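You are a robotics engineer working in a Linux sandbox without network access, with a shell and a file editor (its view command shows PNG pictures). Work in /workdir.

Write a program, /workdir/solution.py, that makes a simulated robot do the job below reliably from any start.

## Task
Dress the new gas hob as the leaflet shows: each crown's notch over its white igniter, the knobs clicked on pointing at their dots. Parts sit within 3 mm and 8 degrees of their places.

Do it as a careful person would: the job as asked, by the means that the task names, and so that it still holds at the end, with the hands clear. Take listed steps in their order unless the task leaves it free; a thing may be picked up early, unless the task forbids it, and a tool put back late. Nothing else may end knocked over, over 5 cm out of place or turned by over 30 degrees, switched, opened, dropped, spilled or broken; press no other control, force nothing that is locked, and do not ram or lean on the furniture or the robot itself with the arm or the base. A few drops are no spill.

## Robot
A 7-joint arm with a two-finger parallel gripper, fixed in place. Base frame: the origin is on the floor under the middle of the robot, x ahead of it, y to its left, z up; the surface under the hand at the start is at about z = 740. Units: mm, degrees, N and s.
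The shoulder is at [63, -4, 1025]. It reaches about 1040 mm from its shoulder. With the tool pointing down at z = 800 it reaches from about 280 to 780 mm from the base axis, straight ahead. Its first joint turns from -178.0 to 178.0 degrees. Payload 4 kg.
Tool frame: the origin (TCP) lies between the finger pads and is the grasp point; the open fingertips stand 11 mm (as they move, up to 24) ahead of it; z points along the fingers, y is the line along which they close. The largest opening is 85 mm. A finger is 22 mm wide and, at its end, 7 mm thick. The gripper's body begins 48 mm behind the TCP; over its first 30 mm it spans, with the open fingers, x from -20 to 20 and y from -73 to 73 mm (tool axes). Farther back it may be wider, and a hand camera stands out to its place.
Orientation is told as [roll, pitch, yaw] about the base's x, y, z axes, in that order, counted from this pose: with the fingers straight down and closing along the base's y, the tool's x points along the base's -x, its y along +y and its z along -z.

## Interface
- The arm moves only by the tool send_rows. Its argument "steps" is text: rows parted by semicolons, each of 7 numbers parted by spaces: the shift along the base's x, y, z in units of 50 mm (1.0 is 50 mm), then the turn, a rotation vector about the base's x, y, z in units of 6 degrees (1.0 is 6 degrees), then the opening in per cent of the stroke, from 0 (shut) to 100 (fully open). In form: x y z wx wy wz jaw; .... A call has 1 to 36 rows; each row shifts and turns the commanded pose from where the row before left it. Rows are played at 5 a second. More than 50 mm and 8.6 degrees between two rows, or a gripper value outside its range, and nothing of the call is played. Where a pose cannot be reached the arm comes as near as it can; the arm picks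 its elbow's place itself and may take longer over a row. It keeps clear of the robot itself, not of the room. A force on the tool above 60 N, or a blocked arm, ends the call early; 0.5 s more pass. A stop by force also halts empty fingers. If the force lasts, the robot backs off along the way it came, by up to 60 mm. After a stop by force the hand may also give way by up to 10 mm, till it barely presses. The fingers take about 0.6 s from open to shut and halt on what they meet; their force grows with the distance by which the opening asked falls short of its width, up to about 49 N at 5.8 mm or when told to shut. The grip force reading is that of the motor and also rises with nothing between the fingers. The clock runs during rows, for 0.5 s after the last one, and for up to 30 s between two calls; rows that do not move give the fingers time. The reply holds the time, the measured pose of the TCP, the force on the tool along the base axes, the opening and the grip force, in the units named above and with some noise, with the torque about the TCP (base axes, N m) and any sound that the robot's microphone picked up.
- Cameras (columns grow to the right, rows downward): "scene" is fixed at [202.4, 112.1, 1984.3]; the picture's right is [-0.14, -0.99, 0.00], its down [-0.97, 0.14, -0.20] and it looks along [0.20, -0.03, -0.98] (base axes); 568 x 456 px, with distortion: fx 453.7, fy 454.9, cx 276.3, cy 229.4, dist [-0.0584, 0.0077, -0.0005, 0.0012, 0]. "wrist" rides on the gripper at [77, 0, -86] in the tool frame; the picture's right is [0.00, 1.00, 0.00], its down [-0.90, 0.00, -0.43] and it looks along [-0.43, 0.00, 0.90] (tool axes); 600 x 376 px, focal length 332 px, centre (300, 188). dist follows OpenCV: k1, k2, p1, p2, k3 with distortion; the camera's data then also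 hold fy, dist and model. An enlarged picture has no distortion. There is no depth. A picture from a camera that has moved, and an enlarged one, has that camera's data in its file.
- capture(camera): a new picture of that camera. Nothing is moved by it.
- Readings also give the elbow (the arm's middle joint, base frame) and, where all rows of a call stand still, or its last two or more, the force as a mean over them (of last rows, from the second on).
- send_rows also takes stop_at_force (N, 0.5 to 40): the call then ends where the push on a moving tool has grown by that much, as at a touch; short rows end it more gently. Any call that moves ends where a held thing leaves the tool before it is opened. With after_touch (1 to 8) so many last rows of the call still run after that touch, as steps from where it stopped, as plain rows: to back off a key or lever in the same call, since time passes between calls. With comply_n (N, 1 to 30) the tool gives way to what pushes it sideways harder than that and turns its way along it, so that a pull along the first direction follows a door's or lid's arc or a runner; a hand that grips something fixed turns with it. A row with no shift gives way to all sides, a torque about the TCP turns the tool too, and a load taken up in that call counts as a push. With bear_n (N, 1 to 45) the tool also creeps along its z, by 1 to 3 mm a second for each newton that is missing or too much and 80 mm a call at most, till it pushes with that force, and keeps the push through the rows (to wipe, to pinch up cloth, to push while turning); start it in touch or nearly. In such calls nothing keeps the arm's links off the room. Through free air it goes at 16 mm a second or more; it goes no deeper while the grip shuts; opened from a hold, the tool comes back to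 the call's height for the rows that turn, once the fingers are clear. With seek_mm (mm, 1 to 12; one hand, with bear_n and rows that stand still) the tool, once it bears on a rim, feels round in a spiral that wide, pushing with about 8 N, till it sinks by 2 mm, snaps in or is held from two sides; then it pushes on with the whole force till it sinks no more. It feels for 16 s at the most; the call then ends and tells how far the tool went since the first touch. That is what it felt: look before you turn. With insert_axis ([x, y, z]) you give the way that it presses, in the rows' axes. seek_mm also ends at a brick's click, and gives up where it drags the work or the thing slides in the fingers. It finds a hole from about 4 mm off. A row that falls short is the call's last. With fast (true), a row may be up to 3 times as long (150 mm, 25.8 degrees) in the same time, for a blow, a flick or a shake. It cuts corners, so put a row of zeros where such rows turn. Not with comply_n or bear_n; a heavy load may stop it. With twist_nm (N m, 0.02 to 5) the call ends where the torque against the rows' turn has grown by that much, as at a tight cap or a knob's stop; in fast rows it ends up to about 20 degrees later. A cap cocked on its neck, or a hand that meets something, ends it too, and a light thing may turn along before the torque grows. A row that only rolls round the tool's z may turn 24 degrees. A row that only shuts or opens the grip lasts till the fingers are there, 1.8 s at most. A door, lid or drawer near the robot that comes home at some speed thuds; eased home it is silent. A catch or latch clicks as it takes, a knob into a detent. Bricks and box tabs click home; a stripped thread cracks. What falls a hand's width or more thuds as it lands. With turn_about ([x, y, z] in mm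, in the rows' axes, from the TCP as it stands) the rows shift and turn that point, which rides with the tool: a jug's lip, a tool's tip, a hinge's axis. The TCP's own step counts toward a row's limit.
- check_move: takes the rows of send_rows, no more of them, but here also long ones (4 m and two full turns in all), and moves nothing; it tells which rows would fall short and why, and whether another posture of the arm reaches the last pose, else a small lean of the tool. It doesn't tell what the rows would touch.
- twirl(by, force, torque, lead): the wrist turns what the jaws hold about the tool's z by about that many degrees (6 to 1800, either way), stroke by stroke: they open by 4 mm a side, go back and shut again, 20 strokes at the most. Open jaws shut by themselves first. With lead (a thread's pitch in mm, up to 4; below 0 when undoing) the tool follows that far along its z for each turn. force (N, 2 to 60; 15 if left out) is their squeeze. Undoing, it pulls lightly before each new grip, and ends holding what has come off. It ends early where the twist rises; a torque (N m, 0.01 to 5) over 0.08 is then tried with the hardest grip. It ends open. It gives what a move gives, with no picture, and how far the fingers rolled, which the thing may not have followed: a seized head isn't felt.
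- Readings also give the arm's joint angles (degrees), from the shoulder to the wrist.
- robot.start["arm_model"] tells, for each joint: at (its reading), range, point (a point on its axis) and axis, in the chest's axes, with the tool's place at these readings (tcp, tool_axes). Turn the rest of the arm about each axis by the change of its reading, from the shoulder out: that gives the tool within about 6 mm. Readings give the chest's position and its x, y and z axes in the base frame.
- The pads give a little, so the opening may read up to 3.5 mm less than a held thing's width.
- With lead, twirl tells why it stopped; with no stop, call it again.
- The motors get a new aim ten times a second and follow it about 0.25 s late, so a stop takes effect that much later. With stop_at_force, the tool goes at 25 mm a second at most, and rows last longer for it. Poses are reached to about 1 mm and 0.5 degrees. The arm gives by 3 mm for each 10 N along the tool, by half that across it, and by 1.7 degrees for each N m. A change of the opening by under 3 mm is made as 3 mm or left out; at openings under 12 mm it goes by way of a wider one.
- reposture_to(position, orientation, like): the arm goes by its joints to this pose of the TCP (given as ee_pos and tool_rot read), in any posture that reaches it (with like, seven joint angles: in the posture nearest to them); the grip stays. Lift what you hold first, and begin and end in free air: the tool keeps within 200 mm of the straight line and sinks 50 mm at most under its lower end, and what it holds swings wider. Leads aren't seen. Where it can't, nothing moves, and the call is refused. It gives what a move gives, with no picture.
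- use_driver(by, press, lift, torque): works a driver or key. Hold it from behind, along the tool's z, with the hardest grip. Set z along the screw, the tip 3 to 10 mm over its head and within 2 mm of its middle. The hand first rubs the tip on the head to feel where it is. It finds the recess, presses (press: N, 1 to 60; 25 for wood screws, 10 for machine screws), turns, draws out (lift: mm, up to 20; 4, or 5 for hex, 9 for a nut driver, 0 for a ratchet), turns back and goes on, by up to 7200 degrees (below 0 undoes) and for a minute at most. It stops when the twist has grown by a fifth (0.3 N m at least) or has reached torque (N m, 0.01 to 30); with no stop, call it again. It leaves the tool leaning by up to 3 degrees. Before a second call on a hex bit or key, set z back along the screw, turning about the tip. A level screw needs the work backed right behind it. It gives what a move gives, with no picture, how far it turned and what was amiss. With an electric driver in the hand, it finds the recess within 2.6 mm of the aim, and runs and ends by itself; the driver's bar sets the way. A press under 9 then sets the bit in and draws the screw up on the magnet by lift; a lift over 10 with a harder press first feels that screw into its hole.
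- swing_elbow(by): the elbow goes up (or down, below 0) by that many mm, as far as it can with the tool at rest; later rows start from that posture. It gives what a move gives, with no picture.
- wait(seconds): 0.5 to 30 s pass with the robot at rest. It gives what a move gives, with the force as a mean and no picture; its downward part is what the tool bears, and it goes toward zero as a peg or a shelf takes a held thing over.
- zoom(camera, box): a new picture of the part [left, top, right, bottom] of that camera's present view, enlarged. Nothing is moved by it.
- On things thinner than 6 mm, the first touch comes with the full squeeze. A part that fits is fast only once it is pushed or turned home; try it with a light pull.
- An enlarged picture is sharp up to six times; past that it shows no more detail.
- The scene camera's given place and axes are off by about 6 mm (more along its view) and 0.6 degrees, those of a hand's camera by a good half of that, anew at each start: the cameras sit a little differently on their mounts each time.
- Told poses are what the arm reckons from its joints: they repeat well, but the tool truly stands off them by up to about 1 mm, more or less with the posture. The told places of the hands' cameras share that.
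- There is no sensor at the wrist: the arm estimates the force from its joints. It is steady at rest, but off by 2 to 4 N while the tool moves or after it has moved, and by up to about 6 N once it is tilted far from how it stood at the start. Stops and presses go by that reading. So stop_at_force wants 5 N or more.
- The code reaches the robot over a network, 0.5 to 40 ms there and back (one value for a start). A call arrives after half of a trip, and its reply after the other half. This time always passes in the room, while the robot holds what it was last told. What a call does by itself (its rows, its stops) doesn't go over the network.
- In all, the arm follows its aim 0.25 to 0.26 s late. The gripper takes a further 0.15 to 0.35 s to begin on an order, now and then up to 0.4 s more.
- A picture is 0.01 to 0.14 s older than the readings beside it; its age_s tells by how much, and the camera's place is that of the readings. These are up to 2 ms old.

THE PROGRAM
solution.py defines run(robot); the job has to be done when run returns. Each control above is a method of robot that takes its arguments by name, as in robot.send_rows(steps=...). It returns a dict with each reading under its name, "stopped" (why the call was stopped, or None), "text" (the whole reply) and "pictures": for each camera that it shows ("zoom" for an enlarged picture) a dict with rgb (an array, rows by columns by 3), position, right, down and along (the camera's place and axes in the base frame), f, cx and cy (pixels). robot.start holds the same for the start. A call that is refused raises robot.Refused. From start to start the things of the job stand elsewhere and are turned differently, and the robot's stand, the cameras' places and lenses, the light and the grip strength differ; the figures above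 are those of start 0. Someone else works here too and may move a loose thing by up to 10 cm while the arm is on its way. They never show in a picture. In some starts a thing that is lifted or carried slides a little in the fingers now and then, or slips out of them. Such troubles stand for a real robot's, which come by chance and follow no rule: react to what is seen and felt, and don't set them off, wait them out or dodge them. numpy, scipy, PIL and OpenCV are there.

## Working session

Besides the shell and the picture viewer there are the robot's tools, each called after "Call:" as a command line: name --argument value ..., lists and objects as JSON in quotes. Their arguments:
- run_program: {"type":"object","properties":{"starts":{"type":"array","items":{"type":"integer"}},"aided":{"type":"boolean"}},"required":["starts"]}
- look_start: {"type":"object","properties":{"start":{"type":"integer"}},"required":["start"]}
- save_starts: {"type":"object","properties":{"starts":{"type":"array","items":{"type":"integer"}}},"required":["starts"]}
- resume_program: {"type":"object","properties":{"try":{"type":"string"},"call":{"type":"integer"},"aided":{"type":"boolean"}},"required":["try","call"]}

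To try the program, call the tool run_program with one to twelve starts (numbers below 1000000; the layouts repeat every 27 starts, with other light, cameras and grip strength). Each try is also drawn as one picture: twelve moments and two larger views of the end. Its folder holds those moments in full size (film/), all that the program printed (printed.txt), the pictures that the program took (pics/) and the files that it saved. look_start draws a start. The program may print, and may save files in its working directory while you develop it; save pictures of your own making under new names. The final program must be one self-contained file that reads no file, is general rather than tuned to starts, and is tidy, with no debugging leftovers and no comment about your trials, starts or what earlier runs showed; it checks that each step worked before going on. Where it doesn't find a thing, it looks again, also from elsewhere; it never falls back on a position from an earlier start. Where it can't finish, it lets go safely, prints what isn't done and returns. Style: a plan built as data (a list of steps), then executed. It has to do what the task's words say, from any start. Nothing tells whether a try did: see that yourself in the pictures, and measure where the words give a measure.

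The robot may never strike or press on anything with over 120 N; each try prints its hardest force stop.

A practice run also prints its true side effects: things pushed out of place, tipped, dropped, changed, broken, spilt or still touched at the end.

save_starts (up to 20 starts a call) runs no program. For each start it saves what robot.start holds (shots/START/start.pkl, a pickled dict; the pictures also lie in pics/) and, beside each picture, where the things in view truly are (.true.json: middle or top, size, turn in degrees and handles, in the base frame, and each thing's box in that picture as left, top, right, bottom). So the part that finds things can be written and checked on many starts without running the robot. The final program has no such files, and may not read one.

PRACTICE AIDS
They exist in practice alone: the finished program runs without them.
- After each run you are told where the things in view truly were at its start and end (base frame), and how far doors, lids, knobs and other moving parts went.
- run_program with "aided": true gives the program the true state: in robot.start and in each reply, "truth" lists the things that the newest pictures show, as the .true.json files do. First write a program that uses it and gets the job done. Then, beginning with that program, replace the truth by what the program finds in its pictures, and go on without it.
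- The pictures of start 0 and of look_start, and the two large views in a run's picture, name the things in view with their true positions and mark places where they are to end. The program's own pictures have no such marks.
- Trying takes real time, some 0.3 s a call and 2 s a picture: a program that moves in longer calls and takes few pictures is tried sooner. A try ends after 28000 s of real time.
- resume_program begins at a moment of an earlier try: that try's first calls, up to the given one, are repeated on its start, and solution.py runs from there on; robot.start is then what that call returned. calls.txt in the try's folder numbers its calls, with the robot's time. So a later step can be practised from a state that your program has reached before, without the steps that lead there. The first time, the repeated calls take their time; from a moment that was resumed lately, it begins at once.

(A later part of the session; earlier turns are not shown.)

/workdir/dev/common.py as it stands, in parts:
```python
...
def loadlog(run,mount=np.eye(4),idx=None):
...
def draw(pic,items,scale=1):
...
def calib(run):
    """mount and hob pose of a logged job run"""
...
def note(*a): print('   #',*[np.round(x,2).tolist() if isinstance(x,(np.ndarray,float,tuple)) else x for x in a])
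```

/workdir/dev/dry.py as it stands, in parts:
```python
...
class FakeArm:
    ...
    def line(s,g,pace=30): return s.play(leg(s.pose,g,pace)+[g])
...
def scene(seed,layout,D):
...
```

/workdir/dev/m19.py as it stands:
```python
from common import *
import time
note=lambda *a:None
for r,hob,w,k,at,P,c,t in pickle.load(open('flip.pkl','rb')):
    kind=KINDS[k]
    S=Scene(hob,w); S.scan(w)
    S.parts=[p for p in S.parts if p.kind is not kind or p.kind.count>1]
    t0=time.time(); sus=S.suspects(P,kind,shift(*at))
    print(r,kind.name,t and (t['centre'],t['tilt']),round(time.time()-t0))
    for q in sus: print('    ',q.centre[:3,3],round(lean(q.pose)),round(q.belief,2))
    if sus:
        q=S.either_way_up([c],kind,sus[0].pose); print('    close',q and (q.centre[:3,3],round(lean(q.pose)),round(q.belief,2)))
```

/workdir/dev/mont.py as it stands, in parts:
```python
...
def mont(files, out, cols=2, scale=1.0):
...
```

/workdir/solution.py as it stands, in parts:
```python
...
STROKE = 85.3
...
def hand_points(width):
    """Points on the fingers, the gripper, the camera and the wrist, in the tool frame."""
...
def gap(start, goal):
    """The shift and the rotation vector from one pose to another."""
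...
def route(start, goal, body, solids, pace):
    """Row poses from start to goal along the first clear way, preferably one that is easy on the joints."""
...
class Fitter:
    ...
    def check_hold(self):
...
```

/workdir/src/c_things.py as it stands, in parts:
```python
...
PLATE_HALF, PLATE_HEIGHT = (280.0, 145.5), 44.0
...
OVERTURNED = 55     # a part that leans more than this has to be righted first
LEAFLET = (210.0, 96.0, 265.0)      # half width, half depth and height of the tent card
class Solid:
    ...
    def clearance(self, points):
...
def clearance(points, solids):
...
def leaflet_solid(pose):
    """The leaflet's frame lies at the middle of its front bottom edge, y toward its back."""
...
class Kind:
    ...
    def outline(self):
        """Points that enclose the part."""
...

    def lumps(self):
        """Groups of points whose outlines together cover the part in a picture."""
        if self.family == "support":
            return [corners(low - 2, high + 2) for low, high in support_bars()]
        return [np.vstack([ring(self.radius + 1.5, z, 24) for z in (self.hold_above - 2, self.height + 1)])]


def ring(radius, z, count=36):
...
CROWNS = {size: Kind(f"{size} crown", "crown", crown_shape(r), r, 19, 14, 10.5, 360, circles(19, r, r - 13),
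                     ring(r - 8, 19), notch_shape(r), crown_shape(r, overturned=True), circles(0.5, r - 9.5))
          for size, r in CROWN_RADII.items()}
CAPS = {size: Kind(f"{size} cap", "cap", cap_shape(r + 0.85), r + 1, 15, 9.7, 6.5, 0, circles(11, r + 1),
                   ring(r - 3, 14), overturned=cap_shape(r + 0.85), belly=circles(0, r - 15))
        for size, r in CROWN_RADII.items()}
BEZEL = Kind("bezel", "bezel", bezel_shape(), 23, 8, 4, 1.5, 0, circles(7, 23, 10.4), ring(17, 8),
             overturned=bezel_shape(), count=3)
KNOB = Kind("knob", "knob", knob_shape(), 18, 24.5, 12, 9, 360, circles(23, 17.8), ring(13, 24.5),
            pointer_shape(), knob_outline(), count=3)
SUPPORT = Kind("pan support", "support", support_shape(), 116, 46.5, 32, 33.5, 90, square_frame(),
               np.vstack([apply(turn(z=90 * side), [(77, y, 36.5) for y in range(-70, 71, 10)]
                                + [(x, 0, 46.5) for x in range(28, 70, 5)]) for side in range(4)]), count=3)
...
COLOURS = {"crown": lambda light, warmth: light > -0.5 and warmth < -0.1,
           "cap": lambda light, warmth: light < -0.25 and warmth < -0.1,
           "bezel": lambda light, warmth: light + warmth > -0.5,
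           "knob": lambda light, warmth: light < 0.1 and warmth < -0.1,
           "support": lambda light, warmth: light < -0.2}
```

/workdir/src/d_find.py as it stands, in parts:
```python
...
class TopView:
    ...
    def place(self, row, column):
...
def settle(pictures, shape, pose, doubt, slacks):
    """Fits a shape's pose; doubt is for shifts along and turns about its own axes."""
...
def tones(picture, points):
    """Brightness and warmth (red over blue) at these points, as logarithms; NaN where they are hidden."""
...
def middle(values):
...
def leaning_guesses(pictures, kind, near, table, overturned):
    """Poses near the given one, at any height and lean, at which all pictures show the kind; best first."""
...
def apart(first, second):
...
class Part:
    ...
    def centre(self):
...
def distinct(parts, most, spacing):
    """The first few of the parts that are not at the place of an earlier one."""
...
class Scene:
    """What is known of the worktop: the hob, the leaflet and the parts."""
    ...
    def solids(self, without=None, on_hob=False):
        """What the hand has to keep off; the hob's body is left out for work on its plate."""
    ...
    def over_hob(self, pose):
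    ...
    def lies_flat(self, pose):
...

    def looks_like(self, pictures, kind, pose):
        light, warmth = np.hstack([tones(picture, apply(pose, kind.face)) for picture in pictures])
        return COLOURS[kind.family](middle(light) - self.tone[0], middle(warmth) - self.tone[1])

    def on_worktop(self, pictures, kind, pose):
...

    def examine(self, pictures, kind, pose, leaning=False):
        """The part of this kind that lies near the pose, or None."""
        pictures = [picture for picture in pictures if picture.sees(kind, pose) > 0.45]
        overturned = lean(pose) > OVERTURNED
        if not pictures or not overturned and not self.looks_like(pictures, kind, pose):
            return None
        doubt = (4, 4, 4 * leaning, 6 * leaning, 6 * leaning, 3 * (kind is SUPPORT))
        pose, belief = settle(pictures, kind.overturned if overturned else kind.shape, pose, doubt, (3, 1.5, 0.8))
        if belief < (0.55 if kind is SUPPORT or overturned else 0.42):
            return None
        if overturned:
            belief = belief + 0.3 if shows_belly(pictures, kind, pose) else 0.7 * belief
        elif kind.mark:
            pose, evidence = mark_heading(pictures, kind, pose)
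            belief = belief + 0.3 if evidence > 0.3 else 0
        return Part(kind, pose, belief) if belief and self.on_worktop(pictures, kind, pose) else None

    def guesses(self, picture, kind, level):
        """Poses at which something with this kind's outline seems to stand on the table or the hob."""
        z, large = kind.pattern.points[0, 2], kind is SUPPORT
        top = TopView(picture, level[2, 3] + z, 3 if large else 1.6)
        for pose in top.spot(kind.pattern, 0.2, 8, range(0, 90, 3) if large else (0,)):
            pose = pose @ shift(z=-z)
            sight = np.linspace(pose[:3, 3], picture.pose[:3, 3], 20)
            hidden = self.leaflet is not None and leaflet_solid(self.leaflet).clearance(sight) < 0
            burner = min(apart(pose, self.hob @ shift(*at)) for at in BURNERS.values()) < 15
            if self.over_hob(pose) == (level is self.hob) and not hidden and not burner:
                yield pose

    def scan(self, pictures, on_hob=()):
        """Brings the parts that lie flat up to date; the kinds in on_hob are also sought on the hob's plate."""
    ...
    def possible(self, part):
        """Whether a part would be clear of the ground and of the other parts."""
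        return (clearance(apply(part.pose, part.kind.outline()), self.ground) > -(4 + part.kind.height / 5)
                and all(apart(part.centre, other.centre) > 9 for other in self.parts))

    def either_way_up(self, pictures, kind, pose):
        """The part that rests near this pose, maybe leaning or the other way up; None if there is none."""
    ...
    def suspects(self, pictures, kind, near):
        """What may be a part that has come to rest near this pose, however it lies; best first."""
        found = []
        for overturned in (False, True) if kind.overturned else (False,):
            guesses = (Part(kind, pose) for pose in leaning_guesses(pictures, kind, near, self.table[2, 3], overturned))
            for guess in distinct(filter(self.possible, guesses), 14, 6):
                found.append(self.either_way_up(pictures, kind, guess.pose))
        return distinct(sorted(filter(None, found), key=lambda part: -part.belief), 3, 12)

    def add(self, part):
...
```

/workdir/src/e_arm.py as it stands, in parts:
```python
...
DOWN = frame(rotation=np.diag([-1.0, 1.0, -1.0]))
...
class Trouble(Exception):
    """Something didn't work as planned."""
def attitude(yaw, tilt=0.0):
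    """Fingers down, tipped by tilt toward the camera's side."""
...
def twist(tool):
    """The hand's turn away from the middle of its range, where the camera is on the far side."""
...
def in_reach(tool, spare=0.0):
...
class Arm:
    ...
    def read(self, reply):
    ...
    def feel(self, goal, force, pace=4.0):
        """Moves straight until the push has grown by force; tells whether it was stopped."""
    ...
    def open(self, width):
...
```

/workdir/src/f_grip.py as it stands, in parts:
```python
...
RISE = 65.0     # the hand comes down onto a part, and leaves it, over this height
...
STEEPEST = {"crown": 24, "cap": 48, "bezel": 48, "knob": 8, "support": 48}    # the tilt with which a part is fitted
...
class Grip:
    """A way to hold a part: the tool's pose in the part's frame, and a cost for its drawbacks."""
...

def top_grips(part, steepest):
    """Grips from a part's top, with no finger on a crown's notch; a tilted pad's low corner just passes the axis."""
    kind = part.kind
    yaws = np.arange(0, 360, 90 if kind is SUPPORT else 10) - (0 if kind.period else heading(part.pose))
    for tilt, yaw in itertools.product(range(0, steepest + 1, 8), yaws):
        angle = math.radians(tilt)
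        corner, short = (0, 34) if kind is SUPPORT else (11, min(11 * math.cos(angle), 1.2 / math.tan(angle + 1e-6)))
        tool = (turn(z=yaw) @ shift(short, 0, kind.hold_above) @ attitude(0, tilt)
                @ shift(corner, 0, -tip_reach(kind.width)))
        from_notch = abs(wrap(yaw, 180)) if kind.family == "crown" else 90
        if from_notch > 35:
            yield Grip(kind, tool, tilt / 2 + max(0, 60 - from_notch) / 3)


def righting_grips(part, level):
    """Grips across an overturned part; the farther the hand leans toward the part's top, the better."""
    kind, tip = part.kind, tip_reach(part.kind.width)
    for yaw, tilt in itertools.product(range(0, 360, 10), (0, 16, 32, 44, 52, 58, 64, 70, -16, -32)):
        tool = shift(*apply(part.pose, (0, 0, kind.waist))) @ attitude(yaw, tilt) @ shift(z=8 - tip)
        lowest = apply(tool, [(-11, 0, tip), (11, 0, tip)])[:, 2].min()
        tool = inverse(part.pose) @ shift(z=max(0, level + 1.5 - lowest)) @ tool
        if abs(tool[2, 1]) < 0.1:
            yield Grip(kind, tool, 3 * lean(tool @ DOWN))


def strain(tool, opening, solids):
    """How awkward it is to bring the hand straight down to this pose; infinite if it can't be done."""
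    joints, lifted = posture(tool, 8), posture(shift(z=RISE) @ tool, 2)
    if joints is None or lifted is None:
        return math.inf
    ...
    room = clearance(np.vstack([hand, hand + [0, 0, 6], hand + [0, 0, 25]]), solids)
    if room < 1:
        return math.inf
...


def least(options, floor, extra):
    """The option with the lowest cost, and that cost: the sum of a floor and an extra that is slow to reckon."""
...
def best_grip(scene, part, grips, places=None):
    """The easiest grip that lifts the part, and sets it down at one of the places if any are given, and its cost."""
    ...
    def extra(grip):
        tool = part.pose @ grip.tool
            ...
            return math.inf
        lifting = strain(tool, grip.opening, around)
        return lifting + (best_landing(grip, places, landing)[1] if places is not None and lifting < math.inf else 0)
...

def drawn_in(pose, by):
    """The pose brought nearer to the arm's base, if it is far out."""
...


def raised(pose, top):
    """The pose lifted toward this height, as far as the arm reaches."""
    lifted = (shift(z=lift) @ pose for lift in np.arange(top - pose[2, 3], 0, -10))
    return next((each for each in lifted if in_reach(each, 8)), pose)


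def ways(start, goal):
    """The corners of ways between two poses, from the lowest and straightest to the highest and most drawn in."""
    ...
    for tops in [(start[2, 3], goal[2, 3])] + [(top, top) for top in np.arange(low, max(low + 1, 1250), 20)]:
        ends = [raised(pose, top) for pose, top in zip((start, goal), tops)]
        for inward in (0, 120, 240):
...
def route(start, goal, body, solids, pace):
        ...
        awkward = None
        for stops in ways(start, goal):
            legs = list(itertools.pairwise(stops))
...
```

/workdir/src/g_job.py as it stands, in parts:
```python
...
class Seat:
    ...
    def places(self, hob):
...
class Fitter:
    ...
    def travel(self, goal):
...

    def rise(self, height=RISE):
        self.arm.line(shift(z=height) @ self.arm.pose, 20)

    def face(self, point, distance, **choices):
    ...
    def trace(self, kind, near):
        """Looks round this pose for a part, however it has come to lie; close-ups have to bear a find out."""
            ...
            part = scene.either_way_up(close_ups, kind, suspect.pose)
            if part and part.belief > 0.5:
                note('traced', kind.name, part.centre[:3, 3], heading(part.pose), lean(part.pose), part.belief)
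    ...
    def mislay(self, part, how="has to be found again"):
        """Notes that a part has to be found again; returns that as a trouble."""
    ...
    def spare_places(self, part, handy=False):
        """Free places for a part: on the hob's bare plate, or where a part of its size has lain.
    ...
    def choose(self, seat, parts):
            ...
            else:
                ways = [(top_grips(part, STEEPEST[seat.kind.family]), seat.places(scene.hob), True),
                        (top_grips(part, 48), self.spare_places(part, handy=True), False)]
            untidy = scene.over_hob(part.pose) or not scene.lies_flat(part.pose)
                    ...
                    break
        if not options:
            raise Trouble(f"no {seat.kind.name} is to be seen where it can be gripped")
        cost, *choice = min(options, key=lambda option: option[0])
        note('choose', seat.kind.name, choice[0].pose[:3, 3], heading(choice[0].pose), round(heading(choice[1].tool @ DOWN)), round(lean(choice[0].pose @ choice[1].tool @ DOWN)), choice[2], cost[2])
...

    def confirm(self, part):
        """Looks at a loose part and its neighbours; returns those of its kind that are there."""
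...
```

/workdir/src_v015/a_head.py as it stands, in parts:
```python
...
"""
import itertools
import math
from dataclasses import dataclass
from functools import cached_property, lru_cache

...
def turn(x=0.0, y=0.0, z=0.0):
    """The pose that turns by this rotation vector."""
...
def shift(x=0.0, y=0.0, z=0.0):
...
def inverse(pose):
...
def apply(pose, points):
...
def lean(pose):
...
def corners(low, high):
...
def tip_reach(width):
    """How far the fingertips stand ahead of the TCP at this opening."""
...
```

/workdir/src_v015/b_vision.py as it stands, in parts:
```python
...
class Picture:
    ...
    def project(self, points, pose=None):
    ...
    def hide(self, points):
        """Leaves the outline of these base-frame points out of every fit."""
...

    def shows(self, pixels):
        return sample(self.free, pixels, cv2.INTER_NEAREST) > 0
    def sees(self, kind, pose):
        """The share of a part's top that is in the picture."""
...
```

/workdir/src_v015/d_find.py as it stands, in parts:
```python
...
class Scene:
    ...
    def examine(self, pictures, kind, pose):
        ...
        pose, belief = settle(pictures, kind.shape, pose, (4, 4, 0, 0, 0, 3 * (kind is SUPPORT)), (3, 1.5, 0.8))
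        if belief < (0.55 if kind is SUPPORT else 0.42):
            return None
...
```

View /workdir/dev/a.png

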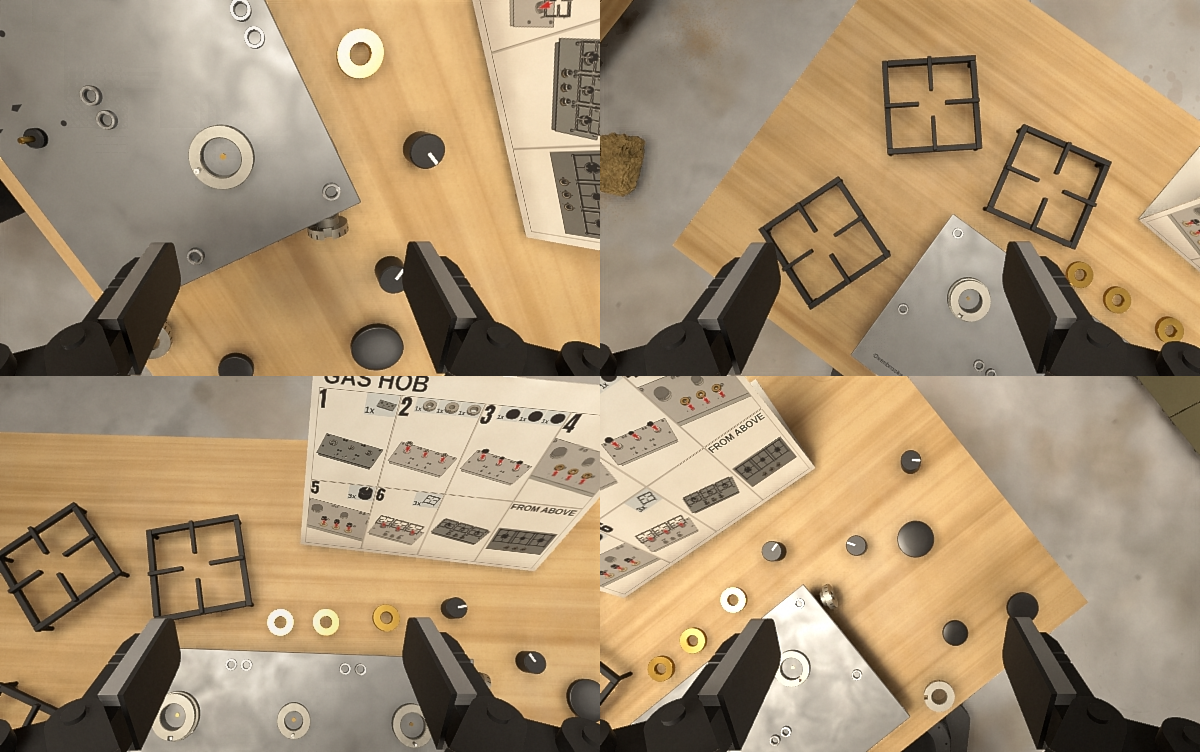

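```bash
cd /workdir/dev; cat > m21.py <<'E'
from common import *
hob,m=calib('020_start11'); P=loadlog('020_start11',m,idx=[1,2,3,21,22,23]); 
for p in P: p.e=None
pickle.dump((hob,P),open('rim.pkl','wb')); W,P=P[:3],P[3:]
kind=CROWNS['small']; R=[]
for yaw in range(0,360,15):
    pose=shift(592,-263,762)@turn(z=yaw)@turn(x=90)@shift(z=-9.5)
    q,sc=settle(P,kind.overturned,pose,(4,4,4,6,6,0),(3,1.5,.8)); R.append((round(sc,2),yaw,q))
R.sort(key=lambda r:-r[0]); print([(r[0],r[1]) for r in R[:5]]); q=R[0][2]; print(q,lean(q),apply(inverse(hob),apply(q,(0,0,14))))
ims=[]
for p in P:
    u,v=(p.project(np.array([592,-263,762.]))*5).astype(int)
    for items in ([],[(kind.overturned,q)]): ims.append(draw(p,items,5)[max(0,v-190):v+190,max(0,u-190):u+190])
mont(ims[::2]+ims[1::2],'a.png',3,1)
E
python m21.py
```

```text
[(0.54, 0), (0.54, 330), (0.54, 345), (0.39, 165), (0.36, 150)]
[[   0.95   -0.     -0.3   595.32]
 [  -0.3    -0.02   -0.95 -253.7 ]
 [  -0.      1.     -0.02  763.63]
 [   0.      0.      0.      1.  ]] 91.33410162903748 [296.39 100.65 -20.75]
```

View /workdir/dev/a.png

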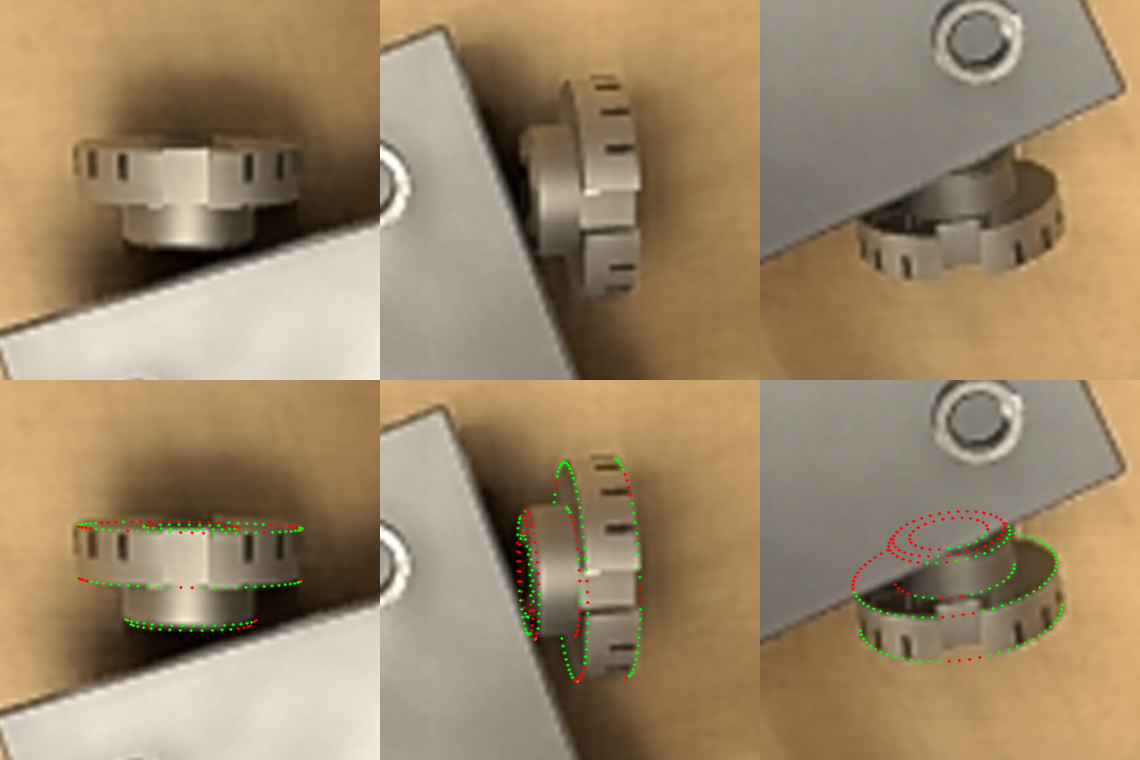

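```bash
cd /workdir; python - <<'E'
def sub(f,a,b):
    s=open(f).read(); assert s.count(a)==1,(f,a,s.count(a)); open(f,'w').write(s.replace(a,b))
sub('src/a_head.py','import itertools\n','import copy\nimport itertools\n')
sub('src/a_head.py','from functools import cached_property, lru_cache','from functools import lru_cache')
sub('src/b_vision.py','''    def shows(self''','''    def without(self, lumps):
        """A copy of the picture in which the outlines of these groups of points are hidden."""
        picture = copy.copy(self)
        picture.free = self.free.copy()
        for points in lumps:
            picture.hide(points)
        return picture

    def shows(self''')
f='src/d_find.py'
sub(f,'''        pictures = [picture for picture in pictures if picture.sees(kind, pose) > 0.45]
        overturned = lean(pose) > OVERTURNED
        if not pictures or not overturned and not self.looks_like(pictures, kind, pose):
            return None
''','''        pictures = [picture.without(self.screens(pose)) for picture in pictures]
        pictures = [picture for picture in pictures if picture.sees(kind, pose) > 0.45]
        if not pictures or not self.looks_like(pictures, kind, pose):
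            return None
        overturned = lean(pose) > OVERTURNED
''')
sub(f,'''        if belief < (0.55 if kind is SUPPORT or overturned else 0.42):''','''        if belief < (0.55 if kind is SUPPORT else 0.42):''')
sub(f,'''    def looks_like(self, pictures, kind, pose):
        light, warmth = np.hstack([tones(picture, apply(pose, kind.face)) for picture in pictures])
        return COLOURS[kind.family](middle(light) - self.tone[0], middle(warmth) - self.tone[1])
''','''    def screens(self, pose):
        """The corners of the large things that may hide a part at this pose."""
        half, depth, height = LEAFLET
        tent = [(x, y, z) for x in (-half - 6, half + 6) for y, z in ((-4, 0), (depth, height + 6), (2 * depth, 0))]
        plate = corners((*np.negative(PLATE_HALF), 0), (*PLATE_HALF, 0))
        return ([] if self.leaflet is None else [apply(self.leaflet, tent)]) + [apply(self.hob, plate)] * (
            not self.over_hob(pose) and pose[2, 3] < self.hob[2, 3])

    def looks_like(self, pictures, kind, pose):
        """Whether the colour at this pose suits the kind; of an overturned part, only its warmth counts."""
        overturned = lean(pose) > OVERTURNED
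        points = ring(kind.radius - 6, kind.waist) if overturned else kind.face
        light, warmth = map(middle, np.hstack([tones(picture, apply(pose, points)) for picture in pictures]))
        if overturned:
            return kind is BEZEL or warmth < self.tone[1] - 0.1
        return COLOURS[kind.family](light - self.tone[0], warmth - self.tone[1])
''')
sub(f,'''            sight = np.linspace(pose[:3, 3], picture.pose[:3, 3], 20)
            hidden = self.leaflet is not None and leaflet_solid(self.leaflet).clearance(sight) < 0
''','')
sub(f,"and not hidden and not burner","and not burner")
sub(f,'''        """Whether a part would be clear of the ground and of the other parts."""
        return (clearance(apply(part.pose, part.kind.outline()), self.ground) > -(4 + part.kind.height / 5)
                and all(apart(part.centre, other.centre) > 9 for other in self.parts))
''','''        """Whether a part would rest on something, without reaching into the ground or sharing another's place."""
        points = apply(part.pose, part.kind.outline())
        above = clearance(points, self.ground)
        return (above > -(4 + part.kind.height / 5) and (above < 6 or clearance(points, self.solids()) < 9)
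                and all(apart(part.centre, other.centre) > 9 for other in self.parts))
''')
E
cd dev; cat > m22.py <<'E'
from common import *
import time
hob,P=pickle.load(open('rim.pkl','rb')); W,P=P[:3],P[3:]
kind=CROWNS['small']; S=Scene(hob,W); S.scan(W); print(len(S.parts)); S.parts=[p for p in S.parts if p.kind not in (kind,CROWNS['large'])]
near=shift(585,-206,816); t=time.time()
G=[Part(kind,p) for p in leaning_guesses(P,kind,near,740,True)]; print(len(G),time.time()-t)
for g in distinct(filter(S.possible,G),20,6):
    q=S.either_way_up(P,kind,g.pose); print(g.centre[:3,3],round(lean(g.pose)),q and (q.centre[:3,3],round(lean(q.pose)),round(q.belief,2)))
E
python m22.py
```

```text
Traceback (most recent call last):
  File "/workdir/dev/m22.py", line 4, in <module>
    kind=CROWNS['small']; S=Scene(hob,W); S.scan(W); print(len(S.parts)); S.parts=[p for p in S.parts if p.kind not in (kind,CROWNS['large'])]
                                          ~~~~~~^^^
  File "/workdir/src/d_find.py", line 325, in scan
    found += filter(None, (self.examine(pictures, kind, pose) for pose in tried))
  File "/workdir/src/d_find.py", line 325, in <genexpr>
    found += filter(None, (self.examine(pictures, kind, pose) for pose in tried))
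                           ~~~~~~~~~~~~^^^^^^^^^^^^^^^^^^^^^^
  File "/workdir/src/d_find.py", line 288, in examine
    pictures = [picture.without(self.screens(pose)) for picture in pictures]
                                ~~~~~~~~~~~~^^^^^^
  File "/workdir/src/d_find.py", line 267, in screens
    return ([] if self.leaflet is None else [apply(self.leaflet, tent)]) + [apply(self.hob, plate)] * (
                                                                           ~~~~~~~~~~~~~~~~~~~~~~~~~^~~
TypeError: can't multiply sequence by non-int of type 'numpy.bool'
```

```bash
cd /workdir; python - <<'E'
def sub(f,a,b):
    s=open(f).read(); assert s.count(a)==1,(f,a,s.count(a)); open(f,'w').write(s.replace(a,b))
f='src/d_find.py'
s=open(f).read(); a=s.index('    def screens'); b=s.index('    def looks_like')
s=s[:a]+'''    def screens(self, pose):
        """The corners of the large things that may hide a part at this pose."""
        half, depth, height = LEAFLET
        if self.leaflet is not None:
            gable = ((-4, 0), (depth, height + 6), (2 * depth, 0))
            yield apply(self.leaflet, [(x, y, z) for x in (-half - 6, half + 6) for y, z in gable])
        if not self.over_hob(pose) and pose[2, 3] < self.hob[2, 3]:
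            yield apply(self.hob, corners((*np.negative(PLATE_HALF), 0), (*PLATE_HALF, 0)))

'''+s[b:]
open(f,'w').write(s)
E
cd dev; python m22.py
```

```text
15
4520 14.783849477767944
[ 694.6 -125.2  755. ] 165 None
[ 693.  -126.8  765. ] 165 None
[ 696.2 -130.   750. ] 150 None
[ 689.8 -130.   755. ] 135 None
[ 689.8 -120.4  755. ] 135 None
[ 701.  -128.4  755. ] 150 None
[ 696.2 -118.8  755. ] 135 None
[ 563.4 -264.4  790. ] 105 None
[ 688.2 -126.8  760. ] 135 None
[ 563.4 -264.4  800. ] 105 None
[ 563.4 -259.6  810. ] 105 None
[ 689.8 -130.   770. ] 150 None
[ 529.8 -261.2  810. ] 105 None
[ 553.8 -262.8  775. ] 105 None
[ 552.2 -262.8  765. ] 105 None
[ 563.4 -264.4  770. ] 105 None
[ 528.2 -264.4  800. ] 105 None
[ 499.4 -261.2  810. ] 105 None
[ 590.6 -267.6  765. ] 105 (array([ 591.08, -267.41,  763.17]), 90, 0.38)
[ 558.6 -262.8  755. ] 105 None
```

```bash
cd /workdir; python - <<'E'
def sub(f,a,b):
    s=open(f).read(); assert s.count(a)==1,(f,a,s.count(a)); open(f,'w').write(s.replace(a,b))
f='src/d_find.py'
sub(f,'''    def examine(self, pictures, kind, pose, leaning=False):
        """The part of this kind that lies near the pose, or None."""
        pictures = [picture.without(self.screens(pose)) for picture in pictures]
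        pictures = [picture for picture in pictures if picture.sees(kind, pose) > 0.45]
        if not pictures or not self.looks_like(pictures, kind, pose):
            return None
''','''    def witnesses(self, pictures, kind, pose):
        """The pictures that show this place, provided that it has the kind's colour in them."""
        pictures = [picture.without(self.screens(pose)) for picture in pictures]
        pictures = [picture for picture in pictures if picture.sees(kind, pose) > 0.45]
        return pictures if pictures and self.looks_like(pictures, kind, pose) else []

    def examine(self, pictures, kind, pose, leaning=False):
        """The part of this kind that lies near the pose, or None."""
        pictures = self.witnesses(pictures, kind, pose)
        if not pictures:
            return None
''')
sub(f,'''            guesses = (Part(kind, pose) for pose in leaning_guesses(pictures, kind, near, self.table[2, 3], overturned))
            for guess in distinct(filter(self.possible, guesses), 14, 6):
''','''            poses = leaning_guesses(pictures, kind, near, self.table[2, 3], overturned)[:1500]
            guesses = filter(self.possible, (Part(kind, pose) for pose in poses))
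            for guess in distinct((each for each in guesses if self.witnesses(pictures, kind, each.pose)), 30, 6):
''')
f='src/f_grip.py'
sub(f,'''def top_grips(part, steepest):
    """Grips from a part's top, with no finger on a crown's notch; a tilted pad's low corner just passes the axis."""
    kind = part.kind
''','''def top_grips(part, to_fit):
    """Grips from a part's top; a tilted pad's low corner just passes the axis.

    Those with which it is to be fitted have no finger on a crown's notch.
    """
    kind, steepest = part.kind, STEEPEST[part.kind.family] if to_fit else 48
''')
sub(f,"        if from_notch > 35:","        if from_notch > 35 or not to_fit:")
sub(f,'''    for yaw, tilt in itertools.product(range(0, 360, 10), (0, 16, 32, 44, 52, 58, 64, 70, -16, -32)):
        tool = shift(*apply(part.pose, (0, 0, kind.waist))) @ attitude(yaw, tilt) @ shift(z=8 - tip)
''','''    yaws = math.degrees(math.atan2(part.pose[1, 2], part.pose[0, 2])) + np.arange(0, 360, 10)
    for yaw, tilt, aside in itertools.product(yaws, (0, 16, 32, 44, 52, 58, 64, 70, -16, -32), (0, 5, -5)):
        tool = shift(*apply(part.pose, (0, 0, kind.waist + aside))) @ attitude(yaw, tilt) @ shift(z=8 - tip)
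''')
sub(f,'''        if abs(tool[2, 1]) < 0.1:
            yield Grip(kind, tool, 3 * lean(tool @ DOWN))
''','''        if abs(tool[2, 1]) < 0.1 and (aside == 0 or lean(part.pose) < 180 - OVERTURNED):
            yield Grip(kind, tool, 3 * lean(tool @ DOWN) + 3 * abs(aside))
''')
sub(f,'''def drawn_in(''','''def dragging(scene, part):
    """The pose in which the shut fingertips rest on a part, or None, and the shift that takes it to open ground."""
    solids, outline = scene.solids(part, scene.over_hob(part.pose)), apply(part.pose, part.kind.outline())
    top = shift(*part.centre[:2, 3], outline[:, 2].max())
    tools = [top @ attitude(yaw, tilt) @ shift(z=-tip_reach(0)) for yaw in range(0, 360, 15) for tilt in (0, 20, 40)]
    tool, _ = least(tools, lambda tool: abs(twist(tool)) / 12 + lean(tool @ DOWN), lambda tool: strain(tool, 0, solids))
    return tool, max(ring(30, 0, 16), key=lambda way: sum(clearance(outline + share * way, solids) for share in (0.3, 1)))


def drawn_in(''')
f='src/g_job.py'
sub(f,'''                ways = [(top_grips(part, STEEPEST[seat.kind.family]), seat.places(scene.hob), True),
                        (top_grips(part, 48), self.spare_places(part, handy=True), False)]''','''                ways = [(top_grips(part, to_fit=True), seat.places(scene.hob), True),
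                        (top_grips(part, to_fit=False), self.spare_places(part, handy=True), False)]''')
sub(f,'''        if not options:
            raise Trouble(f"no {seat.kind.name} is to be seen where it can be gripped")
''','''        if not options:
            raise self.drag_clear(parts[0]) if parts else Trouble(f"no {seat.kind.name} is to be seen")
''')
sub(f,'''    def confirm(self, part):''','''    def drag_clear(self, part):
        """Draws a part that can't be gripped toward open ground, under the fingertips; returns that as a trouble."""
        arm, (tool, way) = self.arm, dragging(self.scene, part)
        note('drag', way)
        if tool is not None and part.kind is not SUPPORT:
            arm.jaw = 0.0
            self.travel(shift(z=RISE) @ tool)
            arm.line(shift(z=12) @ tool)
            arm.feel(shift(z=-25) @ tool, 7, 2)
            arm.feel(shift(*way) @ arm.pose, 12, 3)
        return self.mislay(part, "lies where it can't be gripped")

    def confirm(self, part):''')
sub(f,"part.belief > 0.5:","part.belief > 0.4:")
sub(f,'''    def rise(self, height=RISE):
        self.arm.line(shift(z=height) @ self.arm.pose, 20)
''','''    def rise(self, height=RISE):
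        self.arm.line(raised(self.arm.pose, self.arm.pose[2, 3] + height), 20)
''')
f='src/f_grip.py'
sub(f,'''def raised(pose, top):''','''def raised(pose, top, spare=0.0):''')
sub(f,'''if in_reach(each, 8)), pose)''','''if in_reach(each, spare)), pose)''')
sub(f,'''ends = [raised(pose, top) for''','''ends = [raised(pose, top, 8) for''')
E
grep -n "ways" src/*.py; sed -i 's/^def ways(/def detours(/; s/for stops in ways(/for stops in detours(/' src/f_grip.py
cd dev; cat > m22.py <<'E'
from common import *
import time
hob,P=pickle.load(open('rim.pkl','rb')); W,P=P[:3],P[3:]
kind=CROWNS['small']; S=Scene(hob,W); S.scan(W); print(len(S.parts)); S.parts=[p for p in S.parts if p.kind not in (kind,CROWNS['large'])]
near=shift(585,-206,816); t=time.time()
sus=S.suspects(P,kind,near); print(time.time()-t)
for q in sus: print(q.centre[:3,3],round(lean(q.pose)),round(q.belief,2))
q=sus[0]; S.add(q); g,c=best_grip(S,q,righting_grips(q,740)); print(c,g and (lean(q.pose@g.tool@DOWN),lean(g.tool@DOWN),g.handicap)); print(dragging(S,q))
S.parts.remove(q)
hob,m=calib('020_start11'); tr=open('../runs/020_start11/trace.txt').read().split('\n')
caps=[int(l.split()[-1]) for l in tr if ' capture ' in l or ' zoom ' in l]; zs={int(l.split()[-1]) for l in tr if ' zoom ' in l}
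idx=[i for i in caps if i>=36 and i not in zs and i+1 not in zs]; print(len(idx))
for j in range(0,len(idx)-2,3):
    P=loadlog('020_start11',m,idx=idx[j:j+3]); p=P[1].pose; c=p[:3,3]+p[:3,2]*320
    k=[kind,KNOB,CAPS['small'],BEZEL][j//3%4]
    print(k.name,c.round(),[(q.centre[:3,3].round().tolist(),round(lean(q.pose)),round(q.belief,2)) for q in S.suspects(P,k,shift(*c))],flush=True)
E
timeout 570 python m22.py
```

```text
src/f_grip.py:3:# ---------------------------------------------------------------- choosing grips and ways
src/f_grip.py:133:def ways(start, goal):
src/f_grip.py:134:    """The corners of ways between two poses, from the lowest and straightest to the highest and most drawn in."""
src/f_grip.py:148:        for stops in ways(start, goal):
src/g_job.py:226:                ways = [(righting_grips(part, scene.level_under(part.pose)), None, False)]
src/g_job.py:228:                ways = [(top_grips(part, to_fit=True), seat.places(scene.hob), True),
src/g_job.py:231:            for grips, places, direct in ways:
15
26.160380363464355
[ 591.07 -267.2   763.38] 91 0.4
162.7248800659816 (64.0, 26.709777073820028, 95.12933122146009)
(array([[   1.  ,   -0.  ,    0.  ,  591.07],
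       [  -0.  ,   -1.  ,    0.  , -267.2 ],
       [   0.  ,    0.  ,   -1.  ,  809.09],
       [   0.  ,    0.  ,    0.  ,    1.  ]]), array([ -0., -30.,   0.]))
43
small crown [ 489. -304.  744.] [([591.0, -268.0, 763.0], 90, 0.51)]
knob [489. -83. 789.] [([534.0, -148.0, 803.0], 165, 0.47), ([537.0, 20.0, 801.0], 63, 0.32)]
small cap [ 709. -303.  744.] [([718.0, -243.0, 760.0], 52, 0.49), ([713.0, -246.0, 772.0], 47, 0.47), ([639.0, -357.0, 766.0], 56, 0.46)]
bezel [710. -83. 744.] []
small crown [ 270. -303.  745.] []
knob [ 487. -521.  744.] [([404.0, -403.0, 760.0], 145, 0.3), ([412.0, -416.0, 775.0], 140, 0.3)]
small cap [269. -83. 743.] [([347.0, 8.0, 804.0], 84, 0.38), ([347.0, -45.0, 803.0], 84, 0.36), ([347.0, -5.0, 803.0], 84, 0.36)]
bezel [ 708. -520.  743.] []
small crown [491. 136. 788.] [([538.0, 34.0, 789.0], 161, 0.3)]
knob [707. 141. 744.] [([705.0, 249.0, 773.0], 59, 0.82)]
small cap [926. -81. 743.] []
bezel [ 268. -520.  744.] []
small crown [269. 139. 745.] []
knob [ 928. -523.  744.] [([959.0, -410.0, 839.0], 132, 0.31)]
```

```bash
cd /workdir; python - <<'E'
def sub(f,a,b):
    s=open(f).read(); assert s.count(a)==1,(f,a,s.count(a)); open(f,'w').write(s.replace(a,b))
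sub('src/c_things.py','''    def lumps(self):''','''    def core(self):
        """Points well within the part."""
        if self.family == "support":
            return self.face - [0, 0, 5]
        return np.vstack([ring(self.radius - 4, self.waist, 28), ring(self.radius / 2, self.waist, 10)])

    def lumps(self):''')
f='src/d_find.py'
sub(f,"ring(kind.radius - 6, kind.waist) if overturned","kind.core() if overturned")
sub(f,'''        """Whether a part would rest on something, without reaching into the ground or sharing another's place."""
        points = apply(part.pose, part.kind.outline())
        above = clearance(points, self.ground)
        return (above > -(4 + part.kind.height / 5) and (above < 6 or clearance(points, self.solids()) < 9)
                and all(apart(part.centre, other.centre) > 9 for other in self.parts))
''','''        """Whether a part would rest on something without reaching into anything."""
        outline, solids = apply(part.pose, part.kind.outline()), self.solids()
        above = clearance(outline, self.ground)
        return (above > -(4 + part.kind.height / 5) and (above < 6 or clearance(outline, solids) < 9)
                and clearance(apply(part.pose, part.kind.core()), solids) > -3)
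''')
f='src/f_grip.py'
sub(f,"def strain(tool, opening, solids):","def strain(tool, opening, solids, least_room=1):")
sub(f,"    if room < 1:","    if room < least_room:")
sub(f,"lifting = strain(tool, grip.opening, around)","lifting = strain(tool, grip.opening, around, 1 if scene.lies_flat(part.pose) else 3)")
E
sh mk.sh; cd dev; sed -i 's/^print(len(idx))//; s/for j in range(0,len(idx)-2,3):/for j in (0,3,6,18,27):/' m22.py; timeout 570 python m22.py; python m19.py | grep -v close
```

```text
15
27.492042303085327
[ 591.07 -267.2   763.38] 91 0.4
inf None
(array([[   1.  ,   -0.  ,    0.  ,  591.07],
       [  -0.  ,   -1.  ,    0.  , -267.2 ],
       [   0.  ,    0.  ,   -1.  ,  809.09],
       [   0.  ,    0.  ,    0.  ,    1.  ]]), array([ -0., -30.,   0.]))
43
small crown [ 489. -304.  744.] [([591.0, -268.0, 763.0], 90, 0.51)]
knob [489. -83. 789.] [([534.0, -148.0, 803.0], 165, 0.47), ([535.0, 20.0, 803.0], 123, 0.32)]
small cap [ 709. -303.  744.] [([643.0, -213.0, 801.0], 106, 0.35), ([713.0, -247.0, 778.0], 53, 0.31), ([636.0, -355.0, 790.0], 57, 0.3)]
small cap [269. -83. 743.] [([347.0, 8.0, 804.0], 84, 0.38), ([347.0, -45.0, 803.0], 84, 0.36), ([347.0, -5.0, 803.0], 84, 0.36)]
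knob [707. 141. 744.] [([705.0, 249.0, 773.0], 59, 0.82)]
Still running in the background as job /tmp/bash_jobs.1000/92615cf7e8f8 (pid 4648).
```

Call:
run_program --starts '[11]' --aided true

```text
start 11: the program ran to its end; ended at 554 s after 413 calls; force stops 0; side effects: none; picture: runs/021_start11/film.png
truly, at the start (base frame, mm): large burner crown middle [443.0, -316.0, 749.0], turned -85.0 degrees; small burner crown middle [563.0, -341.0, 749.0], turned -179.0 degrees; medium burner crown middle [332.0, -305.0, 749.0], turned 143.0 degrees; large burner cap middle [575.0, -448.0, 747.0], turned -145.0 degrees; small burner cap middle [400.0, -398.0, 747.0], turned 144.0 degrees; medium burner cap middle [360.0, -519.0, 747.0], turned 21.0 degrees; brass knob bezel middle [683.0, 60.0, 744.0], turned -82.0 degrees; brass knob bezel middle [686.0, -19.0, 744.0], turned -115.0 degrees; brass knob bezel middle [697.0, -123.0, 744.0], turned 136.0 degrees; pan support middle [466.0, 456.0, 763.0], turned -20.0 degrees; pan support middle [766.0, 449.0, 763.0], turned 40.0 degrees; pan support middle [770.0, 204.0, 763.0], turned 12.0 degrees; hob knob middle [716.0, -238.0, 752.0], turned -166.0 degrees; hob knob middle [631.0, -359.0, 752.0], turned -57.0 degrees; hob knob middle [687.0, -526.0, 752.0], turned 139.0 degrees
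truly, at the end (base frame, mm): large burner crown middle [537.0, 208.0, 794.0], turned -90.0 degrees; medium burner crown middle [537.0, -149.0, 794.0], turned -90.0 degrees; large burner cap middle [537.0, 208.0, 805.0], turned -85.0 degrees; small burner cap middle [537.0, 30.0, 805.0], turned -155.0 degrees; medium burner cap middle [536.0, -149.0, 805.0], turned 51.0 degrees; brass knob bezel middle [391.0, -55.0, 788.0], turned -96.0 degrees; brass knob bezel middle [390.0, 30.0, 788.0], turned -116.0 degrees; brass knob bezel middle [391.0, 115.0, 788.0], turned 168.0 degrees; pan support middle [537.0, 208.0, 807.0], turned -90.0 degrees; pan support middle [536.0, -149.0, 807.0], turned 0.0 degrees; pan support middle [537.0, 30.0, 807.0], turned 0.0 degrees; hob knob middle [390.0, 115.0, 805.0], turned -90.0 degrees; hob knob middle [390.0, 30.0, 805.0], turned -91.0 degrees; hob knob middle [390.0, -55.0, 805.0], turned -89.0 degrees; gas hob middle [491.0, 30.0, 772.0], turned -90.0 degrees
The hob is dressed.
```

```bash
cd /workdir; tail -32 /tmp/bash_jobs.1000/92615cf7e8f8/stdout; python dev/rep.py 021; grep 'suspect\|drag\|aside' runs/021_start11/trace.txt
```

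```text
     [ 415.85 -346.25  774.8 ] 135 0.3
017_start2 bezel ([486.0, -109.0, 788.0], 0) 32
     [ 486.14 -109.34  787.03] 3 0.77
017_start2 knob ([486.0, 67.0, 802.0], 90) 33
     [485.55  66.85 800.61] 90 0.58
     [487.13 152.73 799.78] 162 0.34
     [482.56 -15.86 800.64] 160 0.31
017_start2 large crown ([421.0, -433.0, 749.0], 0) 44
     [ 421.24 -433.33  753.96] 6 0.99
017_start2 knob ([579.0, -347.0, 752.0], 0) 32
     [ 581.51 -343.83  769.73] 158 0.36
     [ 654.88 -410.58  780.54] 174 0.32
018_start4 bezel None 30
     [ 152.11 -340.88  787.38] 2 0.75
     [ 155.23 -250.64  772.41] 111 0.32
018_start4 knob ([445.0, -35.0, 802.0], 84) 29
     [444.93 -35.16 801.56] 95 0.54
     [ 522.74 -156.79  802.18] 151 0.32
     [ 526.28 -148.78  824.59] 126 0.3
018_start4 knob ([338.0, -350.0, 802.0], 90) 29
     [ 337.44 -349.94  800.59] 90 0.6
     [ 274.46 -412.13  803.34] 175 0.46
     [ 394.92 -297.33  801.66] 155 0.3
018_start4 knob ([445.0, -40.0, 796.0], 180) 28
     [444.85 -39.24 797.41] 179 0.6
     [ 522.32 -155.96  801.6 ] 144 0.32
018_start4 small cap ([352.0, -369.0, 791.0], 180) 29
     [ 352.32 -368.82  789.86] 3 0.77
     [ 399.49 -288.45  795.9 ] 179 0.41
     [ 399.71 -295.38  810.49] 127 0.33
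016_start7 small crown ([584, -287, 750], 180) 29
     [ 584.45 -287.07  745.75] 180 1.04
== 021_start11
   placed 15 lowered 15 slides 0 tilts 0 0 0 0 0 0 0 0 0 0 0 24P 0 0 16 24 calls 413
   # aside ([686.0, -20.0, 740.0], 0, 24)
```

```bash
cd /workdir; cat > dev/exp_resume.py <<'E'

_survey = Fitter.survey
def _preset(self):
    _survey(self)
    self.mislaid.append(Part(CROWNS['small'], shift(585, -206, 816)))
Fitter.survey = _preset
_plan = make_plan
def make_plan():
    plan = _plan()
    return [plan[0], plan[2]]
E
cat > dev/exp_inject.py <<'E'

import random as _random
_travel, _fill = Fitter.travel, Fitter.fit
def _inject(self, goal):
    if self.held and getattr(self, '_budget', 0) and np.linalg.norm((goal - self.arm.pose)[:2, 3]) > 60:
        self._budget -= 1
        arm = self.arm
        body = np.vstack([hand_points(arm.width), apply(self.hold, self.held.kind.outline())])
        poses = route(arm.pose, goal, body, self.scene.solids(self.held) + self.scene.ground, 30)
        k = _random.randint(2, len(poses) - 2)
        poses = poses[:k + 2][-36:] if k < 34 else poses[:36]
        steps = [gap(a, b) for a, b in zip([arm.pose, *poses], poses)]
        wide = 100 * min(85, self.held.kind.width + 14) / STROKE
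        rows = [" ".join(f"{v:.4f}" for v in (*m / 50, *s / 6, wide if i >= len(steps) - 3 else 0)) for i, (m, s) in enumerate(steps)]
        arm.read(arm.robot.send_rows(steps=";".join(rows)))
        note('INJ', self.held.kind.name, apply(inverse(self.scene.hob), (arm.pose @ self.hold)[:3, 3]))
        arm.open(0)
        self.check_hold()
    _travel(self, goal)
Fitter.travel = _inject
_persist = Fitter.persist
def _p(self, action, arguments):
    self._budget = _random.random() < 0.8
    return _persist(self, action, arguments)
Fitter.persist = _p
E
cat src/*.py dev/hook.py dev/exp_resume.py > solution.py; grep -n '^5[5-8]' runs/020_start11/calls.txt | cut -c1-120
```

```text
55:55 98.0 s send_rows
56:56 100.4 s send_rows
57:57 102.1 s send_rows
58:58 105.3 s send_rows
```

Call:
resume_program --try "020_start11" --call 58 --aided true

```text
start 11: the program crashed; ended at 105 s after 0 calls; force stops 0; side effects: none; picture: runs/022_start11/film.png
truly, at the start (base frame, mm): large burner crown middle [443.0, -316.0, 749.0], turned -85.0 degrees; small burner crown middle [563.0, -341.0, 749.0], turned -179.0 degrees; medium burner crown middle [332.0, -305.0, 749.0], turned 143.0 degrees; large burner cap middle [575.0, -448.0, 747.0], turned -145.0 degrees; small burner cap middle [400.0, -398.0, 747.0], turned 144.0 degrees; medium burner cap middle [360.0, -519.0, 747.0], turned 21.0 degrees; brass knob bezel middle [683.0, 60.0, 744.0], turned -82.0 degrees; brass knob bezel middle [686.0, -19.0, 744.0], turned -115.0 degrees; brass knob bezel middle [697.0, -123.0, 744.0], turned 136.0 degrees; pan support middle [466.0, 456.0, 763.0], turned -20.0 degrees; pan support middle [766.0, 449.0, 763.0], turned 40.0 degrees; pan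 support middle [770.0, 204.0, 763.0], turned 12.0 degrees; hob knob middle [716.0, -238.0, 752.0], turned -166.0 degrees; hob knob middle [631.0, -359.0, 752.0], turned -57.0 degrees; hob knob middle [687.0, -526.0, 752.0], turned 139.0 degrees
truly, at the end (base frame, mm): large burner crown middle [537.0, 208.0, 794.0], turned -90.0 degrees; small burner crown middle [592.0, -263.0, 762.0], turned 162.0 degrees; medium burner crown middle [332.0, -305.0, 749.0], turned 143.0 degrees; brass knob bezel middle [683.0, 60.0, 744.0], turned -82.0 degrees; brass knob bezel middle [686.0, -19.0, 744.0], turned -115.0 degrees; brass knob bezel middle [697.0, -123.0, 744.0], turned 136.0 degrees; pan support middle [466.0, 456.0, 763.0], turned -20.0 degrees; pan support middle [766.0, 449.0, 763.0], turned 40.0 degrees; pan support middle [770.0, 204.0, 763.0], turned 12.0 degrees; hob knob middle [716.0, -238.0, 752.0], turned -166.0 degrees; hob knob middle [631.0, -359.0, 752.0], turned -57.0 degrees; gas hob middle [491.0, 30.0, 772.0], turned -90.0 degrees; gas hob leaflet middle [902.0, -187.0, 873.0], turned -95.0 degrees
Traceback (most recent call last):
  File "solution.py", line 1772, in run
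    _run(_SPY)
    ~~~~^^^^^^
  File "solution.py", line 1732, in run
    fitter, plan = Fitter(robot), make_plan()
                   ~~~~~~^^^^^^^
  File "solution.py", line 1245, in __init__
    self.arm, self.scene = Arm(robot), None
                           ~~~^^^^^^^
  File "solution.py", line 967, in __init__
    camera = camera_pose(robot.start["pictures"]["wrist"])
                         ~~~~~~~~~~~~~~~~~~~~~~~^^^^^^^^^
KeyError: 'wrist'
```

```bash
cd /workdir; cat >> dev/exp_resume.py <<'E'
_run0 = _run
def _run(robot):
    robot.start = {**robot.wait(seconds=0.5), "pictures": robot.r.capture(camera="wrist")["pictures"]}
    _run0(robot)
E
cat src/*.py dev/hook.py dev/exp_resume.py > solution.py
```

```text
(no output)
```

Call:
resume_program --try "020_start11" --call 58 --aided true

```text
start 11: the program ran to its end; ended at 712 s after 211 calls; force stops 0; side effects: none; picture: runs/023_start11/film.png
truly, at the start (base frame, mm): large burner crown middle [443.0, -316.0, 749.0], turned -85.0 degrees; small burner crown middle [563.0, -341.0, 749.0], turned -179.0 degrees; medium burner crown middle [332.0, -305.0, 749.0], turned 143.0 degrees; large burner cap middle [575.0, -448.0, 747.0], turned -145.0 degrees; small burner cap middle [400.0, -398.0, 747.0], turned 144.0 degrees; medium burner cap middle [360.0, -519.0, 747.0], turned 21.0 degrees; brass knob bezel middle [683.0, 60.0, 744.0], turned -82.0 degrees; brass knob bezel middle [686.0, -19.0, 744.0], turned -115.0 degrees; brass knob bezel middle [697.0, -123.0, 744.0], turned 136.0 degrees; pan support middle [466.0, 456.0, 763.0], turned -20.0 degrees; pan support middle [766.0, 449.0, 763.0], turned 40.0 degrees; pan support middle [770.0, 204.0, 763.0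], turned 12.0 degrees; hob knob middle [716.0, -238.0, 752.0], turned -166.0 degrees; hob knob middle [631.0, -359.0, 752.0], turned -57.0 degrees; hob knob middle [687.0, -526.0, 752.0], turned 139.0 degrees
truly, at the end (base frame, mm): large burner crown middle [537.0, 208.0, 794.0], turned -90.0 degrees; small burner crown middle [537.0, 30.0, 794.0], turned -90.0 degrees; medium burner crown middle [332.0, -305.0, 749.0], turned 143.0 degrees; large burner cap middle [575.0, -448.0, 747.0], turned -145.0 degrees; small burner cap middle [400.0, -398.0, 747.0], turned 144.0 degrees; medium burner cap middle [360.0, -519.0, 747.0], turned 21.0 degrees; brass knob bezel middle [683.0, 60.0, 744.0], turned -82.0 degrees; brass knob bezel middle [686.0, -19.0, 744.0], turned -115.0 degrees; brass knob bezel middle [697.0, -123.0, 744.0], turned 136.0 degrees; pan support middle [466.0, 456.0, 763.0], turned -20.0 degrees; pan support middle [766.0, 449.0, 763.0], turned 40.0 degrees; pan support middle [770.0, 204.0, 763.0], turned 12.0 degrees; hob knob middle [716.0, -238.0, 752.0], turned -166.0 degrees; hob knob middle [631.0, -359.0, 752.0], turned -57.0 degrees; hob knob middle [687.0, -526.0, 752.0], turned 139.0 degrees; gas hob middle [491.0, 30.0, 772.0], turned -90.0 degrees
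the small crown lies where it can't be gripped; trying again
the small crown lies where it can't be gripped; trying again
the small crown lies where it can't be gripped; trying again
the small crown lies where it can't be gripped; trying again
the small crown lies where it can't be gripped; trying again
The hob is dressed.
```

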